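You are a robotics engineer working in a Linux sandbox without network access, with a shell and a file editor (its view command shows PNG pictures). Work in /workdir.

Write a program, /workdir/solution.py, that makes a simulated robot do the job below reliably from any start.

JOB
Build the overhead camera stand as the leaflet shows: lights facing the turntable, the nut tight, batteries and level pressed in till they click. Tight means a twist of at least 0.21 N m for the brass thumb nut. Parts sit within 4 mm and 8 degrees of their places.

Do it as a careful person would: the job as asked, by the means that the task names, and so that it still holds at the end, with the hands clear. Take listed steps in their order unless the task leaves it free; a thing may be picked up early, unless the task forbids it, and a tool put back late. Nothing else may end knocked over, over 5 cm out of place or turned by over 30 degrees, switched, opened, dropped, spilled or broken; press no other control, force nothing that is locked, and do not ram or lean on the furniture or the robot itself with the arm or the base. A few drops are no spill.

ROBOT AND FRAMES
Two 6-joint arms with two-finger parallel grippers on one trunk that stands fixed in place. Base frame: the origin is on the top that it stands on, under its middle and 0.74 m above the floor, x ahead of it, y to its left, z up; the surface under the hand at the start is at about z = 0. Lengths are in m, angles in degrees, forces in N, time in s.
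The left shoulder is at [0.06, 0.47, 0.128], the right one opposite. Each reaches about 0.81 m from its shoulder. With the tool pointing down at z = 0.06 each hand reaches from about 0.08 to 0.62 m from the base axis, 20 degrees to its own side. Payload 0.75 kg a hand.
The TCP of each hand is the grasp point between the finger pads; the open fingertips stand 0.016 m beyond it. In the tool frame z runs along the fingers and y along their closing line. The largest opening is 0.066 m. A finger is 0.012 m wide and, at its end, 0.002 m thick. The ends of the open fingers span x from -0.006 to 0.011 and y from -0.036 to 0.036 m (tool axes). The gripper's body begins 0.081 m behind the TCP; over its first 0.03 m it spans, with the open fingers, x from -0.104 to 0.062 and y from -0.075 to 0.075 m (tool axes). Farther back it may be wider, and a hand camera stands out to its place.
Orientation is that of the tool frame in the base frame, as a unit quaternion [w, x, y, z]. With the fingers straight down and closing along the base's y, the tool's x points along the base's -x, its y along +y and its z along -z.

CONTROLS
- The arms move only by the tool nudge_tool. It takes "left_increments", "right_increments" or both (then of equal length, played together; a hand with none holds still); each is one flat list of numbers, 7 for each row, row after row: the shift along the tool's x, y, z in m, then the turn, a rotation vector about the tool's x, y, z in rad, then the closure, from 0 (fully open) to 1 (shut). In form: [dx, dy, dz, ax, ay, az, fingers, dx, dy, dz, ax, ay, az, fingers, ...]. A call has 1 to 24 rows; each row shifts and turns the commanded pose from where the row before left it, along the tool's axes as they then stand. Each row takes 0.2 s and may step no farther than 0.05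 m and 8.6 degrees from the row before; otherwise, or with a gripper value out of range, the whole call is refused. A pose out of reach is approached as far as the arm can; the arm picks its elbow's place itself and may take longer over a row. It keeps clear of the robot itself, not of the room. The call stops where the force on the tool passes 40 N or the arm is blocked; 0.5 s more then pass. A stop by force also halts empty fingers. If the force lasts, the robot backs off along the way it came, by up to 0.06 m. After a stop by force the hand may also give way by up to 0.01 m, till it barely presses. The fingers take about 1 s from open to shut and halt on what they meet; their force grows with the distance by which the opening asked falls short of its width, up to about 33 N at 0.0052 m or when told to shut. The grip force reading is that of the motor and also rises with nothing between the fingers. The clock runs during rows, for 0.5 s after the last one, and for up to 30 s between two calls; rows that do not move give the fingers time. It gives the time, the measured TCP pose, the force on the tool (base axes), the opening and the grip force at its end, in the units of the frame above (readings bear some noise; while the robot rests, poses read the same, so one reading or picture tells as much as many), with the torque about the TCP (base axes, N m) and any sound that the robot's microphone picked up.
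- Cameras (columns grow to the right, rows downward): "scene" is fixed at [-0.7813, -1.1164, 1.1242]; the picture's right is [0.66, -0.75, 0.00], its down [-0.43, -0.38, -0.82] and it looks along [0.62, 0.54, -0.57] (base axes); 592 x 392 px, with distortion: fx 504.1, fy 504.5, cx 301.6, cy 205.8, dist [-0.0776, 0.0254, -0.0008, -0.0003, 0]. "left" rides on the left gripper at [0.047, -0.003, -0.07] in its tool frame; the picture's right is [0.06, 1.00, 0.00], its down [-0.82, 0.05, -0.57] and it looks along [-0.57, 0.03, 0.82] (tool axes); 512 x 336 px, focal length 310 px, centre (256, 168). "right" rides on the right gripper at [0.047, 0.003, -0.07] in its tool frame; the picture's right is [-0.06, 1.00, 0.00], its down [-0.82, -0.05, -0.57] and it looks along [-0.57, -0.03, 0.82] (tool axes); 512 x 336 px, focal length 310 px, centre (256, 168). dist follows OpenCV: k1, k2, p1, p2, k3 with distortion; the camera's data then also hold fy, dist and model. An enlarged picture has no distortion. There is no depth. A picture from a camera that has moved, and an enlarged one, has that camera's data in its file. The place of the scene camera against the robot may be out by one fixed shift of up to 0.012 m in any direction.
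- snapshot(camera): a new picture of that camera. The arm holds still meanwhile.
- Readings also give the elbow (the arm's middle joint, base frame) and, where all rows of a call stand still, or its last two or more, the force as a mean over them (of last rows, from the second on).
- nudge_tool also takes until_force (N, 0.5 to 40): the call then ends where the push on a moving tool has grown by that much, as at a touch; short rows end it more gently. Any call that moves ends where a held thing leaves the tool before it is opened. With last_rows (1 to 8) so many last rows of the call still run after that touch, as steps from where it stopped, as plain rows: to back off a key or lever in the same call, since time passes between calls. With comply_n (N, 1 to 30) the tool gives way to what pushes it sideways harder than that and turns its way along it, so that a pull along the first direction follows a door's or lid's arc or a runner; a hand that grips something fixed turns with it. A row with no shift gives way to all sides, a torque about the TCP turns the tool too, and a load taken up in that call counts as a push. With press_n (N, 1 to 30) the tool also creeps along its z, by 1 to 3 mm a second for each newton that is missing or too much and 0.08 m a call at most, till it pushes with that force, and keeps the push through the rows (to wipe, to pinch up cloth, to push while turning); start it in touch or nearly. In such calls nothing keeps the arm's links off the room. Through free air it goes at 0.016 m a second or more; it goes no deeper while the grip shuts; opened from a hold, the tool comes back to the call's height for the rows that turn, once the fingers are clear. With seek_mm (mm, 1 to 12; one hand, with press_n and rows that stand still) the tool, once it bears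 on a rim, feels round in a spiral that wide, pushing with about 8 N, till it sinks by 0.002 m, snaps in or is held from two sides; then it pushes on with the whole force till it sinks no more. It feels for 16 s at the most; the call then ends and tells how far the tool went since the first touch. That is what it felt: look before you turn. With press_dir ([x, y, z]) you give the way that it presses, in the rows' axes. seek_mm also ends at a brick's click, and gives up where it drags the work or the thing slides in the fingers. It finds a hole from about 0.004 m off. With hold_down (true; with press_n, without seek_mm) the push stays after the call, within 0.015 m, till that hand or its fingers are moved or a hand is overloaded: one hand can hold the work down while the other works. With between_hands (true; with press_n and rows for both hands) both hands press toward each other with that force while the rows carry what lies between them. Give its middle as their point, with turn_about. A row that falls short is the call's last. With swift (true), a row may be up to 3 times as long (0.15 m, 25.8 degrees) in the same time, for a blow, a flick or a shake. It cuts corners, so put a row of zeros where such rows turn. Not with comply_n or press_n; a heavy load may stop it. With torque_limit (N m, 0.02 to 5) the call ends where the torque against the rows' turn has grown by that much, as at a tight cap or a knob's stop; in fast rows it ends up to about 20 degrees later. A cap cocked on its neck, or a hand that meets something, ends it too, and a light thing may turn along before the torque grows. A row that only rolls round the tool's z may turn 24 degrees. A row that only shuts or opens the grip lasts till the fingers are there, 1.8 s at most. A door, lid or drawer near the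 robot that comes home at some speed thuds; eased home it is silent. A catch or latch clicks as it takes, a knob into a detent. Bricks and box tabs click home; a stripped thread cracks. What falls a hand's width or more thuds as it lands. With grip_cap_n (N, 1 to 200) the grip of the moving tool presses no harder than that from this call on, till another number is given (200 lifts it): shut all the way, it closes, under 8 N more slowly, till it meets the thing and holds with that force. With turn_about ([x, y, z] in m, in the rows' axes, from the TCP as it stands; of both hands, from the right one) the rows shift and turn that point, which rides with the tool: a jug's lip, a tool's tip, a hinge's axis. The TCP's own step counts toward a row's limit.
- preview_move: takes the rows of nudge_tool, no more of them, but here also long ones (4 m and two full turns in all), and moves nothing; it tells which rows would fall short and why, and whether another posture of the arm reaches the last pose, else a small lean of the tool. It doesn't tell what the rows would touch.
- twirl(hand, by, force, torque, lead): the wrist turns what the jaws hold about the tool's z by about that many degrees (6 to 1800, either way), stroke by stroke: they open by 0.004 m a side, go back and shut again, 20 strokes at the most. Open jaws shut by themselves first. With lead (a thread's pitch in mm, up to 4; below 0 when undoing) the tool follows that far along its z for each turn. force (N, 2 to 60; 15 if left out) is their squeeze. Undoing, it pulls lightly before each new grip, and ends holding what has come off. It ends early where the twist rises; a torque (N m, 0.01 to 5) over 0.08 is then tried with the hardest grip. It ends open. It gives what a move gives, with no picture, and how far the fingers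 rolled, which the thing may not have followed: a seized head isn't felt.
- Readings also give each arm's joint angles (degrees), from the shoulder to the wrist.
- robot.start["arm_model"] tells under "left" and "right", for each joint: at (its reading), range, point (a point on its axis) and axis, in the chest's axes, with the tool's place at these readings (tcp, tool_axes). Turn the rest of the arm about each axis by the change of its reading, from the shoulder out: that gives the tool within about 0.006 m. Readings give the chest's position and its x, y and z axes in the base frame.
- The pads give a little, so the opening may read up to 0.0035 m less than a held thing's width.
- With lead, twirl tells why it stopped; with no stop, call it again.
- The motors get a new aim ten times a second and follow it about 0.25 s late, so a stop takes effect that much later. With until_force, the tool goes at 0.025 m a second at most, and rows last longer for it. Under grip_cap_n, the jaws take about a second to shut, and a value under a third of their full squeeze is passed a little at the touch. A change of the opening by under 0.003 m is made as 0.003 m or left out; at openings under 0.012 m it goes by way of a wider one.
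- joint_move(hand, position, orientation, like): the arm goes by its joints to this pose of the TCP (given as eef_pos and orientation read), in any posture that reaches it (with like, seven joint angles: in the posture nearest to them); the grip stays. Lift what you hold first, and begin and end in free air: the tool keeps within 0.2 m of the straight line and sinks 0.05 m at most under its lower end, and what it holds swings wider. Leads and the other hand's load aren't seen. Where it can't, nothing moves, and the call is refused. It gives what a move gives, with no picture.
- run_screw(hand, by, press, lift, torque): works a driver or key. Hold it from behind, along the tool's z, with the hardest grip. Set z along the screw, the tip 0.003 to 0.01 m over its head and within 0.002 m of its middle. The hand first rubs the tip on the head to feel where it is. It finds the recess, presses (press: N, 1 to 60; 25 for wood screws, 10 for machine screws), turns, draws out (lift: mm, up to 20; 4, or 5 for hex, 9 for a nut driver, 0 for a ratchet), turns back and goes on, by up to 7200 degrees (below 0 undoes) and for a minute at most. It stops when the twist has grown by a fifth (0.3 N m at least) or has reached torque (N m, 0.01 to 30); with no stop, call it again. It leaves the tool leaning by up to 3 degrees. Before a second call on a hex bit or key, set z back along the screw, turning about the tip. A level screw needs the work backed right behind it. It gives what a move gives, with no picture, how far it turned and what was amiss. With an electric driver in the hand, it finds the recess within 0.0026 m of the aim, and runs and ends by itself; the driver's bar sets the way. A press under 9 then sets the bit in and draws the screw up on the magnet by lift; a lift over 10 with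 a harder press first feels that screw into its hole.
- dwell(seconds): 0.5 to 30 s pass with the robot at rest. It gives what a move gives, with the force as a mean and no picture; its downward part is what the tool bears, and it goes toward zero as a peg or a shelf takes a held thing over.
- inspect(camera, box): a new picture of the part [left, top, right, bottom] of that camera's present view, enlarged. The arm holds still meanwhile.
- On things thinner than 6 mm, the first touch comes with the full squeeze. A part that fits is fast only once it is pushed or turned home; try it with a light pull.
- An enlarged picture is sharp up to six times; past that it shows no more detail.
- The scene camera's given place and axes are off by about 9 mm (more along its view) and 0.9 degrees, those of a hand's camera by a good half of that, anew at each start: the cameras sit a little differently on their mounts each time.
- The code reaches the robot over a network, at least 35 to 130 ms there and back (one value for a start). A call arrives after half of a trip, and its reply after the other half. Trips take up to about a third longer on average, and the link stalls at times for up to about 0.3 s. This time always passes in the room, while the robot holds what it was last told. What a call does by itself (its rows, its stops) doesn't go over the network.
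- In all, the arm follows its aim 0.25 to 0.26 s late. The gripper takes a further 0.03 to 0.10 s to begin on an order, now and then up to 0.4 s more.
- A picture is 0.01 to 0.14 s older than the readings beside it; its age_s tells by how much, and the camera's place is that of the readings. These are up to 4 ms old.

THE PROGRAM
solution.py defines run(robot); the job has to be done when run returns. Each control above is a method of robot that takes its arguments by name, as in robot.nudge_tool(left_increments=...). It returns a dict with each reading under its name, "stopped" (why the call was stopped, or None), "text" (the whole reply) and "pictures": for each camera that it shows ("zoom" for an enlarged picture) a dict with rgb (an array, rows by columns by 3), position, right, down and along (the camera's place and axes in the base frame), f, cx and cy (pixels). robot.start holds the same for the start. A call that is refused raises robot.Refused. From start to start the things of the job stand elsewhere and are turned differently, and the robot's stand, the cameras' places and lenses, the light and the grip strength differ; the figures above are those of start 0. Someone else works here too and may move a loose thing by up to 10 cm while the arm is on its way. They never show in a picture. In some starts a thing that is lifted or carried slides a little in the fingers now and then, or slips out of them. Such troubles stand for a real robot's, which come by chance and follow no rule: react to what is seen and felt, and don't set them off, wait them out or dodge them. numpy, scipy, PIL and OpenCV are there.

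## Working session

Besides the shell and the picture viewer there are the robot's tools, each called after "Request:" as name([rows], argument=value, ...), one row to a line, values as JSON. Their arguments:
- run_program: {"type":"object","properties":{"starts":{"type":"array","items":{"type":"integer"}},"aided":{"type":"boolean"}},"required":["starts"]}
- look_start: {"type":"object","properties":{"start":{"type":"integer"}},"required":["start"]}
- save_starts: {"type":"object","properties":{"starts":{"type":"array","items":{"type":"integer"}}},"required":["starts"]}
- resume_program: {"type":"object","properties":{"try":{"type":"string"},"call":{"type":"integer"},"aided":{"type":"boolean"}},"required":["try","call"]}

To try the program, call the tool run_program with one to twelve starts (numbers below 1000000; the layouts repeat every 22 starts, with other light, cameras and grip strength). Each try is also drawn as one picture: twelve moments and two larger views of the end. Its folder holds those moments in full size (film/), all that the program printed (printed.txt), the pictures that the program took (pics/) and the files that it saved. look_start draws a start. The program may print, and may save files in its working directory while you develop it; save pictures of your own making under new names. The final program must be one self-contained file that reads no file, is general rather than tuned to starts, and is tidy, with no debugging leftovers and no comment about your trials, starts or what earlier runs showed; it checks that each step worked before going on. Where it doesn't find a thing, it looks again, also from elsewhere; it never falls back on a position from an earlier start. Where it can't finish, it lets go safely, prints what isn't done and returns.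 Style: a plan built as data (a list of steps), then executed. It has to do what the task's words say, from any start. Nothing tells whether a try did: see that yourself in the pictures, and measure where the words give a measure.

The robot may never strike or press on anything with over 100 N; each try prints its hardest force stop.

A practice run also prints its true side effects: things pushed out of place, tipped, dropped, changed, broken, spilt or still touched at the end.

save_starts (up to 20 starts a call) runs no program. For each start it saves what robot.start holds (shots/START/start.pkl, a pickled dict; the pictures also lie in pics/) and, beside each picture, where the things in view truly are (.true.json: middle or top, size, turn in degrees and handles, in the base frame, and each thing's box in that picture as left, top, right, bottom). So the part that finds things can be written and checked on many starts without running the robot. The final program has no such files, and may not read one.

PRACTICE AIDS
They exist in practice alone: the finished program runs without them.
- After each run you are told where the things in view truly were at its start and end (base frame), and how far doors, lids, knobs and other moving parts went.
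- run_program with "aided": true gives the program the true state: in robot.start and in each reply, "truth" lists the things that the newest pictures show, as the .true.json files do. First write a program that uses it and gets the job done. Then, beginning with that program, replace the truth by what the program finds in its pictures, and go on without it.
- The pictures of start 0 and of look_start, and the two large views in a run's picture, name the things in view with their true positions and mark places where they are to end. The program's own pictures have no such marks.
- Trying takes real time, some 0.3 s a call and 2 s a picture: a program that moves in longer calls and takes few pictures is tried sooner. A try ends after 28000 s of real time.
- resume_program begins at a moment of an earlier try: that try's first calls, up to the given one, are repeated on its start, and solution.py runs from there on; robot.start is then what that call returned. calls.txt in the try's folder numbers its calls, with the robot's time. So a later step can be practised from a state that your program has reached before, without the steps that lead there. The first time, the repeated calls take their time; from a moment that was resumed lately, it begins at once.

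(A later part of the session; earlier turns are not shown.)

```bash
cd /workdir; cat src/c_shapes.py src/d_parts.py
```

```text
# ---------------------------------------------------------------- solids and their edges

Edges = namedtuple("Edges", "point along face_a face_b fillet line length")


def join_edges(parts):
    lines = np.cumsum([0] + [e.line.max(initial=-1) + 1 for e in parts])
    parts = [e._replace(line=e.line + first) for e, first in zip(parts, lines)]
    return Edges(*(np.concatenate(field) for field in zip(*parts)))


def pick_edges(edges, keep):
    return Edges(*(field[keep] for field in edges))


def straight_edge(start, end, face_a, face_b, fillet, spacing):
    length = np.linalg.norm(end - start)
    count = int(np.clip(round(length / spacing + 0.013), 3, 120))
    share = (np.arange(count)[:, None] + 0.5) / count
    ones = np.ones((count, 1))
    return Edges(start + share * (end - start), ones * unit(end - start), ones * face_a, ones * face_b,
                 np.full(count, float(fillet)), np.zeros(count, int), np.full(count, length / count))


class Solid:
    """A convex prism between two outlines, or an upright cylinder, less its holes."""

    def __init__(self, low, high, radius=0.0, holes=(), fillet=0.0):
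        self.low, self.high = np.array(low, float), np.array(high, float)
        self.radius, self.holes, self.fillet = radius, holes, fillet
        if radius:
            self.normals = np.array([[0, 0, -1.0], [0, 0, 1.0]])
            self.offsets = np.array([-self.low[2], self.high[2]])
            return
        low, high = self.low, self.high
        ahead = np.roll(low, -1, 0) + np.roll(high, -1, 0) - low - high
        normals = np.vstack([np.cross(ahead, high - low), np.cross(low[1] - low[0], low[2] - low[1]),
                             np.cross(high[1] - high[0], high[2] - high[1])])
        anchors = np.vstack([low, low[:1], high[:1]])
        outward = np.sign(np.sum(normals * (anchors - (low + high).mean(0) / 2), 1))
        self.normals = unit(normals) * outward[:, None]
        self.offsets = np.sum(self.normals * anchors, 1)

    def outside(self, points):
        """Roughly how far points lie outside, holes not counted; below zero inside."""
        depth = (points @ self.normals.T - self.offsets).max(-1)
        if self.radius:
            depth = np.maximum(depth, np.linalg.norm(points[..., :2] - self.low[:2], axis=-1) - self.radius)
        return depth

    def distance(self, points):
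        depth = self.outside(points)
        for hole in self.holes:
            depth = np.maximum(depth, -hole.outside(points))
        return depth

    def span(self, starts, rays):
        """Where rays enter and leave, in ray lengths."""
        rate = rays @ self.normals.T
        rate[np.abs(rate) < 1e-9] = 1e-9
        cross = (self.offsets - starts @ self.normals.T) / rate
        enter, leave = np.where(rate < 0, cross, -9).max(1), np.where(rate > 0, cross, 9).min(1)
        if self.radius:
            off, flat = starts[:, :2] - self.low[:2], rays[:, :2]
            a, b = np.sum(flat * flat, 1) + 1e-9, np.sum(off * flat, 1)
            square = b * b - a * (np.sum(off * off, 1) - self.radius ** 2)
            root = np.sqrt(np.maximum(square, 0))
            enter = np.maximum(enter, np.where(square > 0, (-b - root) / a, 9))
            leave = np.minimum(leave, (-b + root) / a)
        return enter, leave

    def blocks(self, starts, rays):
        enter, leave = self.span(starts, rays)
        enter, leave = np.maximum(enter, 0), np.minimum(leave, 1)
        blocked = leave > enter + 2e-4
        for hole in self.holes:
            first, last = hole.span(starts, rays)
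            blocked &= (first > enter + 2e-4) | (last < leave - 2e-4)
        return blocked

    def edges(self, spacing):
        if self.radius:
            count = 8 * max(3, round(2 * np.pi * self.radius / spacing / 8))
            angle = 2 * np.pi * (np.arange(count) + 0.5) / count
            out = np.c_[np.cos(angle), np.sin(angle), np.zeros(count)]
            return [Edges(end + self.radius * out, np.cross([0, 0, 1], out), out, np.tile(cap, (count, 1)),
                          np.full(count, float(self.fillet)), np.arange(count) * 8 // count,
                          np.full(count, 2 * np.pi * self.radius / count))
                    for end, cap in zip((self.low, self.high), self.normals)]
        found, sides = [], len(self.low)
        for i in range(sides):
            j = (i + 1) % sides
            for start, end, other in ((self.low[i], self.low[j], sides), (self.high[i], self.high[j], sides + 1),
                                      (self.low[j], self.high[j], j)):
                found.append(straight_edge(start, end, self.normals[i], self.normals[other], self.fillet, spacing))
        return found

    def hole_edges(self, spacing):
        """The rims and inner corners of the holes."""
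        found = []
        for hole in self.holes:
            low, high = hole.low.copy(), hole.high.copy()
            low[..., 2] = np.maximum(low[..., 2], self.low[..., 2].min())
            high[..., 2] = np.minimum(high[..., 2], self.high[..., 2].max())
            found += Solid(low, high, hole.radius).edges(spacing)
        return found

    def flanks(self, eye, spacing):
        """A cylinder's two outline edges as seen from eye."""
        off = np.r_[eye[:2] - self.low[:2], 0]
        away = np.linalg.norm(off)
        if away < 1.05 * self.radius:
            return []
        cos = self.radius / away
        outs = [cos * off / away + side * np.sqrt(1 - cos ** 2) * np.cross([0, 0, 1], off / away) for side in (-1, 1)]
        return [straight_edge(self.low + self.radius * out, self.high + self.radius * out, out, out, 0, spacing)
                for out in outs]


def prism(outline, z, at=(0, 0), yaw=0, **more):
    place = shift(*at) @ turn("z", yaw)
    return Solid(*(carry(place, np.c_[outline, np.full(len(outline), level)]) for level in z), **more)


def box(wide, deep, z, **more):
    return prism(np.array([[-1, -1], [1, -1], [1, 1], [-1, 1]]) * [wide / 2, deep / 2], z, **more)


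def taper(low, high, **more):
    """A solid between two level rectangles, each given as (x from, x to, y from, y to, z)."""
    return Solid(*([[x0, y0, z], [x1, y0, z], [x1, y1, z], [x0, y1, z]] for x0, x1, y0, y1, z in (low, high)), **more)


def cylinder(diameter, z, at=(0, 0), **more):
    return Solid([*at, z[0]], [*at, z[1]], diameter / 2, **more)


def pocket(block, wide, deep, z, lead_in=0.0, **place):
    """Solids for block(z, holes) with an open-topped pocket whose mouth is chamfered by lead_in."""
    low, floor, top = z
    hole = box(wide, deep, (floor, top + 9), **place)
    if not lead_in:
        return [block((low, top), [hole])]
    throat = box(wide, deep, (top - lead_in, top), **place)
    mouth = box(wide + 2 * lead_in, deep + 2 * lead_in, (top - lead_in, top), **place)
    return [block((low, top - lead_in), [hole]), block((top - lead_in, top), [Solid(throat.low, mouth.high)])]


def socket(wide, deep, wall, z, lead_in=0.0, **place):
    """A pocket with walls round it, from z[0] up to z[-1]."""
    def block(span, holes):
        return box(wide + 2 * wall, deep + 2 * wall, span, holes=holes, **place)
    return pocket(block, wide, deep, (z[0], z[-2], z[-1]), lead_in, **place)


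def mark(solid):
    """The outline of a solid's top, as a line drawn on a flat face."""
    edges = join_edges(solid.edges(1.0)[1::3])
    return edges._replace(face_a=edges.face_b)


class Shape:
    """A union of solids, with the points of its true edges."""

    def __init__(self, *solids, spacing=1.0, marks=()):
        self.solids, self.spacing = solids, spacing
        self.candidates = join_edges([e for s in solids for e in s.edges(spacing) + s.hole_edges(spacing)])
        self.edges = self.true_edges(self.candidates)
        if marks:
            self.edges = join_edges([self.edges, *marks])
        self.low, self.high = self.candidates.point.min(0), self.candidates.point.max(0)
        self.middle, self.reach = (self.low + self.high) / 2, np.linalg.norm(self.high - self.low) / 2
        self.corners = grid(*zip(self.low, self.high))

    def box_distance(self, points):
        x, y, z = np.moveaxis(np.maximum(self.low - points, points - self.high), -1, 0)
        most = np.maximum(np.maximum(x, y), z)
        return np.where(most < 0, most, np.sqrt(np.maximum(x, 0) ** 2 + np.maximum(y, 0) ** 2 + np.maximum(z, 0) ** 2))

    def distance(self, points):
        return np.min([s.distance(points) for s in self.solids], 0)

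    def true_edges(self, edges):
        """Keeps the points where the union has a corner, and gives them that corner's outward faces."""
        angle = np.arange(24) * 15 * DEG
        first, second = edges.face_a, np.cross(edges.along, edges.face_a)

        def around(by):
            return first * np.cos(by)[..., None] + second * np.sin(by)[..., None]

        filled = np.array([self.distance(edges.point + 0.15 * around(a + 7.5 * DEG)) < 0 for a in angle]).T
        begins, ends = filled & ~np.roll(filled, 1, 1), ~filled & np.roll(filled, 1, 1)
        edges = edges._replace(face_a=around(angle[begins.argmax(1)] - 90 * DEG),
                               face_b=around(angle[ends.argmax(1)] + 90 * DEG),
                               fillet=np.where(filled.sum(1) < 8, edges.fillet, 0))
        keep = (begins.sum(1) == 1) & (np.abs(filled.sum(1) - 12) > 1)
        keep[cKDTree(edges.point).query_pairs(0.02, output_type="ndarray")[:, 1]] = False
        return pick_edges(edges, keep)

    def facing(self, eye):
        """The edges that face eye, moved to where their rounding makes them appear, and which are outlines."""
        edges = join_edges([self.edges] + [e for s in self.solids if s.radius for e in s.flanks(eye, self.spacing)])
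        ray = unit(eye - edges.point)
        sees_a, sees_b = np.sum(ray * edges.face_a, 1) > -1e-6, np.sum(ray * edges.face_b, 1) > -1e-6
        outline = (sees_a != sees_b) | (np.sum(edges.face_a * edges.face_b, 1) > 0.999)
        out = edges.face_a + edges.face_b
        across = unit(np.cross(ray, edges.along))
        across *= np.sign(np.sum(across * out, 1))[:, None]
        surface = np.where(outline[:, None], across, unit(out))
        shown = edges.point + edges.fillet[:, None] * (surface - out)
        return edges, shown, outline, sees_a | sees_b

    def blocks(self, starts, rays):
        blocked = np.zeros(len(starts), bool)
        share = np.clip(np.sum((self.middle - starts) * rays, 1) / np.sum(rays * rays, 1), 0, 1)
        near = np.linalg.norm(starts + share[:, None] * rays - self.middle, axis=1) < self.reach
        if near.any():
            blocked[near] = np.any([s.blocks(starts[near], rays[near]) for s in self.solids], 0)
        return blocked


class Cloud:
    """Points that stand for a moving body; it reaches pad beyond them."""

    def __init__(self, points, pad):
        self.points, self.pad = points, pad
        self.middle = (points.min(0) + points.max(0)) / 2
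        self.reach = np.linalg.norm(points - self.middle, axis=1).max() + pad


def skin(solid, spacing, pad):
    """A cloud over the faces of a four-sided solid."""
    corners = np.array([solid.low, solid.high])[:, [0, 1, 3, 2]].reshape(2, 2, 2, 3)
    lengths = [np.linalg.norm(np.diff(corners, axis=k), axis=-1).max() for k in range(3)]
    share = grid(*(np.linspace(0, 1, int(length / spacing) + 2) for length in lengths))
    share = share[np.any(share % 1 == 0, 1)]
    return Cloud(np.einsum("in,jn,kn,ijkc->nc", *([1 - s, s] for s in share.T), corners), pad)


def room_between(movers, obstacles, room):
    """Lowers room to the clearances between (cloud, poses) and (shape, pose or poses); below zero they collide."""
    middles = np.stack([carry(poses, cloud.middle) for cloud, poses in movers], 1)
    reaches = np.array([cloud.reach for cloud, _ in movers])
    for shape, pose in obstacles:
        back = inverse(pose)
        beyond = shape.box_distance(carry(back, middles)) - reaches
        for k in np.flatnonzero(np.any(beyond < room[:, None], 0)):
            (cloud, poses), near = movers[k], (beyond[:, k] < room) & (room > -5)
            if near.any():
                points = carry((back[near] if back.ndim > 2 else back) @ poses[near], cloud.points)
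                gaps = shape.box_distance(points)
                close = gaps < room[near, None] + cloud.pad
                if close.any():
                    gaps[close] = np.maximum(gaps[close], shape.distance(points[close]))
                    room[near] = np.minimum(room[near], gaps.min(1) - cloud.pad)
    return room
# ---------------------------------------------------------------- the robot's links

PAD = np.array([3.6, 0.0, 11.0])
WIDEST = 66.0
FINGER_CUTS = [(-20, 20, 6, 24, -81), (-29, 29, 6, 24, -54), (-17.8, 17.9, 4.4, 21.2, -30),
               (-7.6, 12.1, 1.6, 9.3, -2), (-1.2, 8.5, -0.1, 1.9, 15.6)]


def finger(side):
    cuts = [(x0, x1, side * y0, side * y1, z) for x0, x1, y0, y1, z in FINGER_CUTS]
    return Shape(*map(taper, cuts, cuts[1:]))


FINGERS = {side: finger(side) for side in (-1, 1)}
HAND = Shape(box(44, 150, (-105, -78)), box(56, 56, (-165, -105)), box(84, 48, (-140, -86), at=(-66, 0)),
             box(42, 30, (-105, -68), at=(42, 0)), box(60, 80, (-225, -165)), spacing=8)
LOWER_ARM = Shape(box(40, 40, (40, 170)), box(60, 80, (170, 325)), box(70, 90, (-40, 40)), spacing=8)
TOP_ARM = Shape(box(30, 30, (70, 270)), box(50, 80, (-40, 70)), box(100, 90, (270, 330), at=(35, 0)), spacing=8)
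FOOT = Shape(cylinder(120, (0, 75)), cylinder(205, (0, 14)), box(110, 110, (0, 70), at=(-140, 0)), spacing=8)
MAST = Shape(cylinder(105, (0, 105)), taper((-20, 30, -22, 22, 90), (-180, -130, -22, 22, 560)),
             box(130, 130, (540, 760), at=(-120, 0)), spacing=8)
FINGER_CLOUDS = {side: list(map(skin, shape.solids, (14, 11, 7, 4), (5, 3, 1, 0))) for side, shape in FINGERS.items()}
HAND_CLOUDS = [skin(solid, 16, 7) for solid in HAND.solids]
LOWER_ARM_CLOUDS = [skin(solid, 24, 12) for solid in LOWER_ARM.solids]
TOP_ARM_CLOUDS = [skin(solid, 24, 12) for solid in TOP_ARM.solids[::2]]

# ---------------------------------------------------------------- the parts, each upright as it is built in

ACROSS = {"x": turn("z", 90), "y": np.eye(4), "z": turn("x", 90)}


def grips(across, width, pads, cost=0.0, tilts=range(-180, 180, 15), short=0.0):
    """(tool pose, width, cost) for jaws that close along an axis at each of the pad points, or short of them."""
    return [(shift(*pad) @ ACROSS[across] @ DOWN @ turn("y", tilt) @ turn("z", flip) @ shift(*-PAD - short * UP),
             width, cost + 0.4 * rank) for rank, pad in enumerate(pads) for tilt in tilts for flip in (0, 180)]


class Kind:
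    """A kind of thing. It looks the same after each of its twins; it may be set down in each of its rests."""

    def __init__(self, name, shape, folds=1, holds=(), rests=(np.eye(4),), either_end=False):
        self.name, self.shape = name, shape
        self.twins = turn("z", np.arange(folds) * 360 / folds)
        if either_end:
            self.twins = np.concatenate([self.twins, self.twins @ shift(z=shape.high[2]) @ turn("y", 180)])
        self.rests = [self.resting(rest) for rest in rests]
        points = shape.edges.point
        self.cloud = Cloud(points[np.unique(np.round(points / 8), axis=0, return_index=True)[1]], 3)
        if holds:
            self.grips, self.widths, self.grip_costs = map(np.array, zip(*holds))

    def resting(self, rotation):
        """The pose in which it stands on the table's origin, so turned."""
        x, y, _ = carry(rotation, self.shape.middle)
        return shift(-x, -y, -carry(rotation, self.shape.edges.point)[:, 2].min()) @ rotation


def sheet_of(name, wide, high):
    pads = [(x * (wide / 2 - 9), 0, high - drop) for drop, across in ((8, (0, 1, -1)), (30, (1, -1))) for x in across]
    return Kind(name, Shape(box(wide, 4, (0, high), fillet=0.4)), 2,
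                grips("y", 4, pads, tilts=range(-120, 121, 15)), rests=())


LYING = turn("x", 90)
PIN = (0, -27.5)
BASE = Kind("stand base", Shape(
    box(299.4, 204.4, (3, 11), fillet=0.3), cylinder(10, (11, 17), at=PIN),
    *socket(20.65, 20.65, 2.95, (11, 61), 1.5, at=(0, 77.5)),
    *(solid for side in (-1, 1) for solid in socket(12.75, 12.75, 2.85, (11, 36), 1.5, at=(side * 125, -27.5))
      + socket(61.9, 5.1, 2.95, (11, 25), 1.5, at=(side * 72, 52.5), yaw=-side * 35)),
    spacing=1.5, marks=[mark(cylinder(6, (17, 19), at=PIN))]), rests=())
TURNTABLE = Kind("turntable", Shape(
    cylinder(110, (10, 28), holes=[cylinder(103.6, (13, 40))], fillet=0.3), cylinder(30, (0, 10)), spacing=1.5),
    24, grips("y", 3.2, [(0, 53.4, 20)], tilts=(-30, -15, 0, 15, 30)))
WHITE_CARD = sheet_of("white bounce card", 60, 85)
BLACK_CARD = sheet_of("black bounce card", 60, 85)
DIFFUSER = sheet_of("daylight diffuser", 48, 64)
POST = Kind("light post", Shape(box(12, 12, (0, 80), fillet=0.7)), 4,
            grips("y", 12, [(0, 0, z) for z in (62, 42, 22)], short=2.5), rests=[LYING])
LIGHT = Kind("panel light", Shape(
    box(56, 26, (0, 50), fillet=0.6), *socket(31.3, 15.05, 2.9, (0, 5, 36), 1.5, at=(0, -23.5)),
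    box(56.4, 8.4, (0, 5.2), at=(0, 17.2)),
    *(solid for side in (-1, 1) for solid in (box(2.4, 3.8, (5.2, 40), at=(side * 27, 16.9)),
                                              box(7.9, 2.6, (5.2, 40), at=(side * 24.25, 20.1))))),
    1, grips("x", 56, [(0, -1, 28)]) + grips("z", 50, [(0, 0, 25)], 1))
BATTERY = Kind("light battery", Shape(box(30, 14, (0, 56), fillet=1)), 2,
               grips("x", 30, [(0, 0, 43)], short=2.5), rests=[np.eye(4), LYING], either_end=True)
COLUMN = Kind("camera column", Shape(
    box(20, 20, (0, 161.5), fillet=0.8), box(14.2, 14.2, (161.5, 172.6), fillet=0.5),
    cylinder(7.8, (172.6, 187), fillet=0.8)), 4, grips("y", 20, [(0, 0, z) for z in (142, 110, 80)]), rests=[LYING])
BRACKET = Kind("camera arm", Shape(
    box(30, 96, (0, 12), at=(0, 32), holes=[box(14.75, 14.75, (-1, 30))]),
    cylinder(25, (12, 17), at=(0, 50), holes=[cylinder(18.95, (0, 30), at=(0, 50))]),
    *(box(64, 50, z, at=(0, 105), holes=[cylinder(bore, (-1, 30), at=(0, 105))])
      for z, bore in (((0, 10.5), 31.6), ((10.5, 12), 35.2))),
    *socket(57.6, 39.5, 2.85, (12, 18), 1.5, at=(0, 105))), 1, grips("x", 30, [(0, 64, 6), (0, 32, 6)], short=2))
NUT = Kind("brass thumb nut", Shape(
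    prism(14 * turn("z", np.arange(15, 360, 30))[:, :2, 0], (4, 16), holes=[cylinder(8.5, (-1, 20))]),
    cylinder(16, (0, 4)), spacing=0.7), 12, grips("y", 27, [(0, 0, 10.5)]))
CAMERA = Kind("small camera", Shape(
    box(56, 38, (22, 50), fillet=2), cylinder(28.7, (0, 22)),
    marks=[mark(cylinder(12.6, (49, 50))), mark(box(44.9, 29.3, (49, 50)))]), 2,
    grips("y", 38, [(0, 0, 38)]) + grips("x", 56, [(0, 0, 38)], 0.6))
LEVEL = Kind("bubble level", Shape(
    cylinder(18, (0, 16), fillet=1), spacing=0.7, marks=[mark(cylinder(ring, (15, 16))) for ring in (8.15, 4.04)]),
    12, grips("y", 18, [(0, 0, 11.5)]))
BLOCK = Kind("post block", Shape(box(160, 60, (0, 30), holes=[
    box(hole, hole, (6, 40), at=(x, 0)) for x, hole in ((-55, 16.8), (0, 24.9), (55, 16.8))]), spacing=1.5), 2)
RACK = Kind("card rack", Shape(box(80, 170, (0, 26), holes=[
    box(wide, 8, (6, 40), at=(0, y)) for y, wide in ((-66, 52.5), (-22, 52.5), (22, 63.8), (66, 63.8))]), spacing=1.5))
```

```bash
cd /workdir; cat src/e_vision.py src/f_arm.py
```

```text
# ---------------------------------------------------------------- pictures and model fitting

DIRECTIONS = 12


def told_camera(data):
    """A camera's pose as the robot gives it."""
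    pose = shift(*np.array(data["position"]) * 1000)
    pose[:3, :3] = Rotation.from_matrix(np.c_[data["right"], data["down"], data["along"]]).as_matrix()
    return pose


class Picture:
    """An undistorted picture, taken from the frame eye; bodies are the robot's links as they stood."""

    def __init__(self, data, eye, bodies=()):
        self.rgb, self.eye, self.bodies = np.asarray(data["rgb"]), eye, bodies
        self.f, self.centre = data["f"], np.array([data["cx"], data["cy"]]) - 0.5
        self.size = np.array(self.rgb.shape[1::-1])

    @cached_property
    def smooth(self):
        return cv2.GaussianBlur(16 * np.sqrt(self.rgb.astype(np.float32) + 12), (0, 0), 0.7)

    def project(self, points):
        return self.centre + self.f * points[..., :2] / np.maximum(points[..., 2:], 1)

    def rays(self, pixels):
        return np.concatenate([(pixels - self.centre) / self.f, np.ones(pixels.shape[:-1] + (1,))], -1)

    def shows(self, pixels, margin=0):
        return np.all((pixels >= margin) & (pixels <= self.size - 1 - margin), -1)

    def colours(self, pixels):
        """The smoothed colours at pixels of shape (rows, columns, 2)."""
        return cv2.remap(self.smooth, pixels.astype(np.float32), None, cv2.INTER_CUBIC, borderMode=cv2.BORDER_REPLICATE)

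    @cached_property
    def distances(self):
        """For each direction of an edge's normal, every pixel's distance from the nearest such edge."""
        soft = cv2.GaussianBlur(self.smooth, (0, 0), 0.9)
        dx, dy = cv2.Scharr(soft, -1, 1, 0), cv2.Scharr(soft, -1, 0, 1)
        xx, xy, yy = (dx * dx).mean(2), (dx * dy).mean(2), (dy * dy).mean(2)
        angle, steep = 0.5 * np.arctan2(2 * xy, xx - yy), np.sqrt(xx + yy)
        noise = max(np.percentile(steep, 35), 5)
        thin = cv2.Canny((steep * np.cos(angle)).astype(np.int16), (steep * np.sin(angle)).astype(np.int16),
                         2.5 * noise, 4.5 * noise, L2gradient=True) > 0
        off = [np.abs((angle * DIRECTIONS / np.pi - k + DIRECTIONS / 2) % DIRECTIONS - DIRECTIONS / 2)
               for k in range(DIRECTIONS)]
        return np.array([cv2.distanceTransform((~(thin & (o < 1.3))).astype(np.uint8), cv2.DIST_L2, 3) for o in off],
                        np.float16)


def spread(doubt, pivot=np.eye(4)):
    """The covariance of a pose that is unsure by three shifts and three turns in the frame pivot."""
    root = adjoint(pivot) * np.maximum(doubt, 1e-3)
    return root @ root.T


class Frame:
    """A pose on a parent frame. With a doubt (a covariance in its own axes), pictures may correct it."""

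    def __init__(self, pose, doubt=None, parent=None):
        self.anchor(pose, doubt, parent)

    def anchor(self, pose, doubt=None, parent=None):
        self.pose = self.expected = pose
        self.doubt = self.cov = doubt
        self.parent = parent

    def outer(self):
        return self.parent.world() if self.parent else np.eye(4)

    def world(self):
        return self.outer() @ self.pose

    def lineage(self):
        return [self] + (self.parent.lineage() if self.parent else [])


Trace = namedtuple("Trace", "point pixel normal length weight line outline index")


class Sighting:
    """A shape at a frame, as one picture shows it. One that isn't fitted only hides others."""

    def __init__(self, picture, shape, frame, fitted=True):
        self.picture, self.shape, self.frame, self.fitted = picture, shape, frame, fitted
        self.trace, self.support, self.seen = None, 0.0, 0.0

    def pose(self):
        return inverse(self.picture.eye.world()) @ self.frame.world()

    def sense(self, frame):
        """1 where the shape moves with frame, -1 where the camera does, 0 where both or neither do."""
        return (frame in self.frame.lineage()) - (frame in self.picture.eye.lineage())

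    def find_trace(self, others=()):
        """Works out which of the shape's edge points show in the picture."""
        pose, picture = self.pose(), self.picture
        eye = inverse(pose)[:3, 3]
        edges, shown, outline, faces = self.shape.facing(eye)
        ahead = carry(pose, shown)
        index = np.flatnonzero(faces & (ahead[:, 2] > 15) & picture.shows(picture.project(ahead), 3))
        starts = edges.point[index] + 0.12 * (edges.face_a + edges.face_b)[index]
        hidden = self.shape.blocks(starts, eye - starts)
        for other in others:
            if other is not self and other.picture is picture:
                back = inverse(other.pose())
                starts_there = carry(back @ pose, starts + 0.3 * unit(eye - starts))
                hidden |= other.shape.blocks(starts_there, back[:3, 3] - starts_there)
        index = index[~hidden]
        pixel = picture.project(ahead[index])
        run = 10 * (picture.project(carry(pose, shown[index] + 0.1 * edges.along[index])) - pixel)
        normal = unit(run)[:, ::-1] * [1, -1]
        weight = length = np.linalg.norm(run, axis=1) * edges.length[index]
        line, outline = edges.line[index], outline[index]
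        if len(index) > 1:
            a, b = cKDTree(pixel).query_pairs(np.clip(np.median(weight), 3.0, 8.0), output_type="ndarray").T
            crowded = ((line[a] != line[b]) & (np.abs(np.sum(normal[a] * normal[b], 1)) > 0.95)
                       & (np.abs(np.sum((pixel[a] - pixel[b]) * normal[a], 1)) < 2.6)
                       & (np.linalg.norm(shown[index[a]] - shown[index[b]], axis=1) > 1.2 * self.shape.spacing))
            close = np.zeros(len(index), bool)
            close[a[crowded]] = close[b[crowded]] = True
            weight = weight * np.where(close, np.where(outline, 0.5, 0.2), 1)
        weight = weight * np.where(outline, 1, 0.4)
        self.trace = Trace(shown[index], pixel, normal, length, weight, line, outline, index)
        return self.trace

    def match(self, radius):
        """For each traced point, how far along its normal the picture's edge lies, and how clear that edge is."""
        trace = self.trace
        pixel = self.picture.project(carry(self.pose(), trace.point))
        reach = int(radius * 2) + 4
        across = np.arange(-reach, reach + 1) / 2
        centres = pixel[:, None] + across[:, None] * trace.normal[:, None]
        side = (trace.normal[:, ::-1] * [1, -1] * np.clip(trace.length, 0.5, 6)[:, None] / 3)[:, None]
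        profile = sum(self.picture.colours(centres + k * side) for k in (-1, 0, 1)) / 3
        slope = profile[:, 2:] - profile[:, :-2]
        total, count = slope.copy(), np.ones(len(slope))
        for k in range(1, int(np.clip(5 / np.median(trace.length), 1, 4)) + 1):
            joined = (trace.line[k:] == trace.line[:-k]) & (trace.index[k:] - trace.index[:-k] == k)
            total[k:] += slope[:-k] * joined[:, None, None]
            total[:-k] += slope[k:] * joined[:, None, None]
            count[k:] += joined
            count[:-k] += joined
        steep = np.sqrt(np.mean(total ** 2, 2)) / count[:, None]
        before, here, after = steep[:, :-2], steep[:, 1:-1], steep[:, 2:]
        offset = across[2:-2] + 0.25 * (before - after) / np.minimum(before - 2 * here + after, -1e-6)
        clear = np.where((here >= before) & (here > after), here ** 2 / (here ** 2 + 1.2 ** 2), 0)
        best = np.argmax(clear * np.sqrt(here) * np.exp(-2 * (across[2:-2] / radius) ** 2), 1)
        rows = np.arange(len(best))
        return np.clip(offset[rows, best], -radius - 1, radius + 1), clear[rows, best]

    def slopes(self, frame):
        """How each traced point moves along its normal with a frame's six coordinates."""
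        ahead, normal = carry(self.pose(), self.trace.point), self.trace.normal
        push = np.c_[normal, -np.sum(normal * ahead[:, :2], 1) / ahead[:, 2]] * self.picture.f / ahead[:, 2:]
        camera = inverse(frame.world()) @ self.picture.eye.world()
        push = push @ camera[:3, :3].T
        return self.sense(frame) * np.c_[push, np.cross(carry(camera, ahead), push) * DEG]

    def weights(self, offset, clear, tolerance):
        """Inverse variances of the matches; the points of one edge count for little more than one."""
        trace = self.trace
        weight = trace.weight * clear * np.where(trace.outline, 1, 1.5 / tolerance) / (1 + (offset / tolerance) ** 2) ** 2
        length = np.bincount(trace.line, trace.length)[trace.line]
        spread = np.hypot(0.25, 0.08 * self.picture.f / carry(self.pose(), trace.point)[:, 2])
        return weight / (20 + length / 2) / spread ** 2

    def likeness(self, frame, poses, blur):
        """For poses of a frame, the length of traced edge that lies on like edges of the picture."""
        trace, picture = self.trace, self.picture
        moves = frame.outer() @ poses @ inverse(frame.world())
        poses = inverse(picture.eye.world()) @ (moves if self.sense(frame) > 0 else inverse(moves)) @ self.frame.world()
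        some = slice(None, None, max(1, len(trace.point) // 160))
        pixel = picture.project(carry(poses, trace.point[some]))
        way = np.round(np.arctan2(trace.normal[some, 1], trace.normal[some, 0]) * DIRECTIONS / np.pi).astype(int)
        column, row = np.clip(np.round(pixel), 0, picture.size - 1).astype(int).transpose(2, 0, 1)
        near = 1 / (1 + (picture.distances[way % DIRECTIONS, row, column].astype(float) / blur) ** 2)
        return np.where(picture.shows(pixel), near, 0.2) @ trace.weight[some] * some.step


def search(frame, sightings, tries=400):
    """Moves one frame, within its doubt, to where the pictures' edges agree best with the shapes."""
    rng = np.random.default_rng(0)
    mine = [s for s in sightings if s.fitted and s.sense(frame) and len(s.find_trace(sightings).point) > 3]
    if not mine:
        return
    root = np.linalg.cholesky(frame.doubt)
    sway = max(np.sqrt(np.average(np.sum((s.slopes(frame) @ root) ** 2, 1), weights=s.trace.weight)) for s in mine)
    length = sum(s.trace.weight.sum() for s in mine)
    home = np.linalg.solve(root, step_of(inverse(frame.expected) @ frame.pose))
    guesses, width = np.vstack([home, 1.3 * rng.standard_normal((3 * tries, 6))]), 0.6
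    while True:
        blur, poses = max(1.2, 0.5 * width * sway), frame.expected @ motion(guesses @ root.T)
        score = sum(s.likeness(frame, poses, blur) for s in mine) - 0.003 * length * np.sum(guesses ** 2, 1)
        order = np.argsort(-score)
        if width * sway < 1.0:
            frame.pose = poses[order[0]]
            return
        elite, width = guesses[order[:tries // 14]], 0.6 * width
        parents = elite[rng.integers(len(elite), size=(3, tries))]
        mixed = parents[0] + rng.uniform(0, 0.7, (tries, 1)) * (parents[1] - parents[2])
        guesses = np.vstack([elite, mixed + 0.6 * width * rng.standard_normal((tries, 6))])


def doubted_frames(sightings):
    return list(dict.fromkeys(frame for s in sightings if s.fitted
                              for frame in s.frame.lineage() + s.picture.eye.lineage() if frame.doubt is not None))


def refine(sightings, radii=(5, 4, 3, 2.5, 2, 2)):
    """Adjusts all doubted frames together so that the shapes' edges lie on the pictures' edges."""
    fitted, frames = [s for s in sightings if s.fitted], doubted_frames(sightings)
    place = {frame: slice(6 * i, 6 * i + 6) for i, frame in enumerate(frames)}
    for round_, radius in enumerate(radii):
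        normal, pull = np.zeros((6 * len(place),) * 2), np.zeros(6 * len(place))
        for frame, at in place.items():
            normal[at, at] = np.linalg.inv(frame.doubt)
            pull[at] = normal[at, at] @ step_of(inverse(frame.pose) @ frame.expected)
        for s in fitted:
            if round_ in (0, len(radii) // 2):
                s.find_trace(sightings)
            s.seen, s.support = s.trace.weight.sum(), 0.0
            if len(s.trace.point) < 4:
                continue
            offset, clear = s.match(radius)
            s.support = np.average(clear / (1 + (offset / 1.2) ** 4), weights=s.trace.weight)
            weight, slope = s.weights(offset, clear, 0.6 * radius), np.zeros((len(offset), len(pull)))
            for frame in filter(s.sense, place):
                slope[:, place[frame]] = s.slopes(frame)
            normal += slope.T @ (slope * weight[:, None])
            pull += slope.T @ (weight * offset)
        cov = np.linalg.inv(normal)
        for frame, at in place.items():
            frame.pose, frame.cov = frame.pose @ motion((cov @ pull)[at]), cov[at, at]


def fit(sightings, orders):
    """Searches frames in each of the orders, refines each outcome and keeps the one that the pictures bear out best."""
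    frames, outcomes = doubted_frames(sightings), []
    start = [frame.pose for frame in frames]
    for order in orders:
        for frame, pose in zip(frames, start):
            frame.pose = pose
        for frame, some in order:
            search(frame, some)
        refine(sightings, (5, 4, 3, 2.5, 2, 2) if order else (10, 8, 6, 5, 4, 3, 2.5, 2))
        steps = [step_of(inverse(frame.expected) @ frame.pose) for frame in frames]
        surprise = sum(step @ np.linalg.solve(frame.doubt, step) for frame, step in zip(frames, steps))
        score = sum((s.support - 0.3) * s.seen for s in sightings) - 3 * surprise
        outcomes.append((score, [frame.pose for frame in frames]))
    for frame, pose in zip(frames, max(outcomes, key=lambda outcome: outcome[0])[1]):
        frame.pose = pose
    refine(sightings, (2, 2))


def support_of(frame, sightings):
    """The share of a frame's traced edge that the pictures bear out, and that edge's length in pixels."""
    mine = [s for s in sightings if s.frame is frame and s.fitted]
    seen = sum(s.seen for s in mine)
    return sum(s.support * s.seen for s in mine) / max(seen, 1), seen
# ---------------------------------------------------------------- one arm with its hand and camera

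HAND_DOUBT = spread((2, 2, 2, 0.4, 0.4, 0.4))
PARKED = np.array([0.0, -30, 100, 0, 80, 0])
FRICTION = np.array([0.13, 0.5, 0.55, 0.2, 0.15, 0.5])
HARDEST_PUSH = 33.0
STIFFNESS = np.array([2500, 4700, 4200, 1200, 1500, 500])  # N mm for each degree


class Trouble(Exception):
    """Something went wrong that another try may mend."""


class Arm:
    """Knows where its hand truly is: the motors' angles plus fixed offsets, corrected locally by pictures.

    The joints trail their orders. So each order leads the goal by the friction, in degrees, and by a learnt bias.
    """

    def __init__(self, robot, hand):
        self.robot, self.hand, self.peer, self.held = robot, hand, None, None
        self.kinematics = Kinematics(robot.start, hand)
        self.aim = pose_from_reading(robot.start, hand)
        self.mount = inverse(self.aim) @ told_camera(robot.start["pictures"][hand])
        self.whole = Picture(robot.start["pictures"][hand], None)
        self.offsets, self.bias, self.play, self.strain = np.zeros((4, 6))
        self.motors = self.goal = self.kinematics.solve(self.aim)
        self.frame, self.friction, self.closure, self.clicks = Frame(self.aim), FRICTION, 0.0, 0
        self.note(robot.start)

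    def note(self, reply):
        drift = self.drift()
        self.motors = self.kinematics.solve(pose_from_reading(reply, self.hand))
        self.gap = reply[self.hand + "_finger_gap"] * 1000
        self.force, self.torque = np.array(reply[self.hand + "_wrist_force"]), np.array(reply[self.hand + "_torque"])
        self.frame.anchor(drift @ self.kinematics.forward(self.joints()), HAND_DOUBT)

    def moved(self, reply):
        """Takes in the reply to a move. Earlier pictures keep the frame that the hand had then."""
        self.frame = copy(self.frame)
        if self.held:
            self.held.parent = self.frame
        self.clicks += any(sound in reply["text"].partition("heard:")[2] for sound in ("snap", "click"))
        self.note(reply)
        self.peer.note(reply)

    def joints(self):
        return self.motors + self.offsets

    def drift(self):
        return self.frame.pose @ inverse(self.kinematics.forward(self.joints()))

    def joints_for(self, pose):
        return self.kinematics.solve(inverse(self.drift()) @ pose)

    def goal_pose(self):
        return self.drift() @ self.kinematics.forward(self.goal)

    def leeway(self, joints):
        return np.minimum(self.kinematics.leeway(joints), self.kinematics.leeway(joints - self.offsets))

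    def bodies(self):
        """(shape, frame) for each link."""
        chain = self.kinematics.chain(self.joints())
        return [(FINGERS[side], Frame(shift(y=side * self.gap / 2), parent=self.frame)) for side in FINGERS] + [
            (HAND, self.frame), (LOWER_ARM, Frame(chain[2])), (TOP_ARM, Frame(chain[1]))]

    def order(self, joints):
        self.play, self.goal = np.clip(self.play + (joints - self.goal) / 0.2, -1, 1), joints
        return joints - self.offsets + self.bias + self.play * self.friction + self.strain

    def reset_aim(self, joints):
        """Goes a short way in free air by an absolute order, so that the commanded pose is known."""
        pose = self.kinematics.forward(self.order(joints))
        self.moved(self.robot.joint_move(hand=self.hand, position=(pose[:3, 3] / 1000).tolist(),
                                         orientation=np.roll(Rotation.from_matrix(pose[:3, :3]).as_quat(), 1).tolist()))
        self.aim = pose

    def send(self, poses, **options):
        """Commands these poses, one to a row. Tells why it was stopped, if it was."""
        for first in range(0, len(poses), 24):
            aims = np.concatenate([[self.aim], poses[first:first + 24]])
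            steps = step_of(inverse(aims[:-1]) @ aims[1:]) * np.repeat([0.001, DEG], 3)
            rows = np.c_[steps.round(7), np.full(len(steps), self.closure)]
            reply = self.robot.nudge_tool(**{self.hand + "_increments": rows.ravel().tolist()}, **options)
            self.aim = aims[-1]
            self.moved(reply)
            stopped = reply["stopped"] or ("out of reach" if "out of reach" in reply["text"] else None)
            if stopped or "press_n" in options:
                self.aim, self.goal = pose_from_reading(reply, self.hand), self.joints()
                return stopped
        return None

    def follow(self, path, stride=45.0, **options):
        """Moves through joint angles, in rows that the robot takes."""
        orders, poses = [self.kinematics.solve(self.aim), *map(self.order, path)], []
        for here, there in zip(orders, orders[1:]):
            rows = 1
            while True:
                stretch = self.kinematics.forward(np.linspace(here, there, rows + 1))
                distance, angle = gap_between(stretch[:-1], stretch[1:])
                if distance.max() < stride and angle.max() < 8.3 and np.abs(there - here).max() < 12 * rows:
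                    break
                rows += 1
            poses += list(stretch[1:])
        return self.send(poses, **options)

    def move(self, path, stride=45.0):
        stopped = self.follow(path, stride)
        if stopped:
            raise Trouble(f"the {self.hand} arm was stopped ({stopped})")

    def learn(self, gain):
        """Corrects the bias by what the last move through free air missed."""
        self.bias = np.clip(self.bias + gain * np.clip(self.goal - self.joints(), -2.5, 2.5), -6, 6)

    def line(self, start, end, stride):
        """Joint angles along a straight line, with both its ends."""
        step = step_of(inverse(start) @ end)
        rows = int(max(np.linalg.norm(step[:3]) / stride, np.linalg.norm(step[3:]) / 4)) + 1
        path = self.joints_for(start @ motion(np.linspace(0, 1, rows + 1)[:, None] * step))
        if self.leeway(path).min() < min(-3, self.leeway(self.goal) - 1) or np.abs(path - self.goal).max() > 90:
            raise Trouble(f"the {self.hand} arm can't reach there")
        return path

    def glide(self, pose, stride=8.0):
        path = self.line(self.goal_pose(), pose, stride)
        self.move([0.8 * path[0] + 0.2 * path[1], *path[1:]])

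    def run_in(self, start, end, slack=0.7):
        """Runs along a line. Each joint first takes up its slack, which makes the run much the same each time.

        Tells by how much more each joint trailed than its friction accounts for.
        """
        path = self.line(start, end, 5.0)
        back = np.where(path[0] < path[-1], -slack, slack)
        self.move([path[0] + back])
        play, miss = self.play, self.goal - self.joints()
        self.move([path[0] + back / 2, *path])
        return (self.play - play) / 4 * (self.goal - self.joints() - miss)

    def settle(self, start, end, tip, tolerance, tries=4):
        """Repeats a run through free air until the hand's point tip ends where it should, sideways above all."""
        way = unit((end - start)[:3, 3])
        for gain in (0.9, 0.7, 0.5, 0.5, 0.5, 0.5)[:tries]:
            friction = np.clip(self.friction + 0.5 * self.run_in(start, end), 0.6 * FRICTION, 2.4 * FRICTION)
            self.friction, self.bias = friction, self.bias - self.play * (friction - self.friction)
            miss = carry(self.frame.pose, tip) - carry(end, tip)
            close = np.linalg.norm(miss - 0.6 * (miss @ way) * way) < tolerance
            self.learn(0.5 if close else gain)
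            if close:
                return

    def lean_on(self, tip, force):
        """From now on, orders lead the goal by as much as makes the hand's point tip push with that force."""
        chain = self.kinematics.chain(self.goal)
        levers = [np.cross(frame[:3, axis], carry(chain[-1], tip) - frame[:3, 3])
                  for frame, axis in zip(chain, (2, 1, 1, 2, 1, 2))]
        self.strain = self.kinematics.sense * (np.array(levers) @ force) / STIFFNESS

    def press(self, tip):
        """Pushes the hand's point tip straight down, harder and harder, till something clicks. Tells whether it did."""
        start, clicks, aside = self.frame.pose, self.clicks, np.zeros(3)
        for force in range(10, 64, 4):
            clicked = self.clicks > clicks
            self.lean_on(tip, aside - force * UP)
            stopped = self.follow([self.joints_for(start)] * 3)
            gone = carry(self.frame.pose, tip) - carry(start, tip)
            aside[:2] = np.clip(aside[:2] - 0.5 * gone[:2], -6, 6)
            if clicked or stopped or self.force[2] > HARDEST_PUSH or np.linalg.norm(gone[:2]) > 12:
                break
        self.strain = np.zeros(6)
        self.follow([self.joints_for(shift(z=gone[2] + 1.5) @ start)] * 2)
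        return self.clicks > clicks

    def set_jaws(self, gap):
        self.closure = float(np.clip(1 - gap / WIDEST, 0, 1))
        self.send([self.aim])
```

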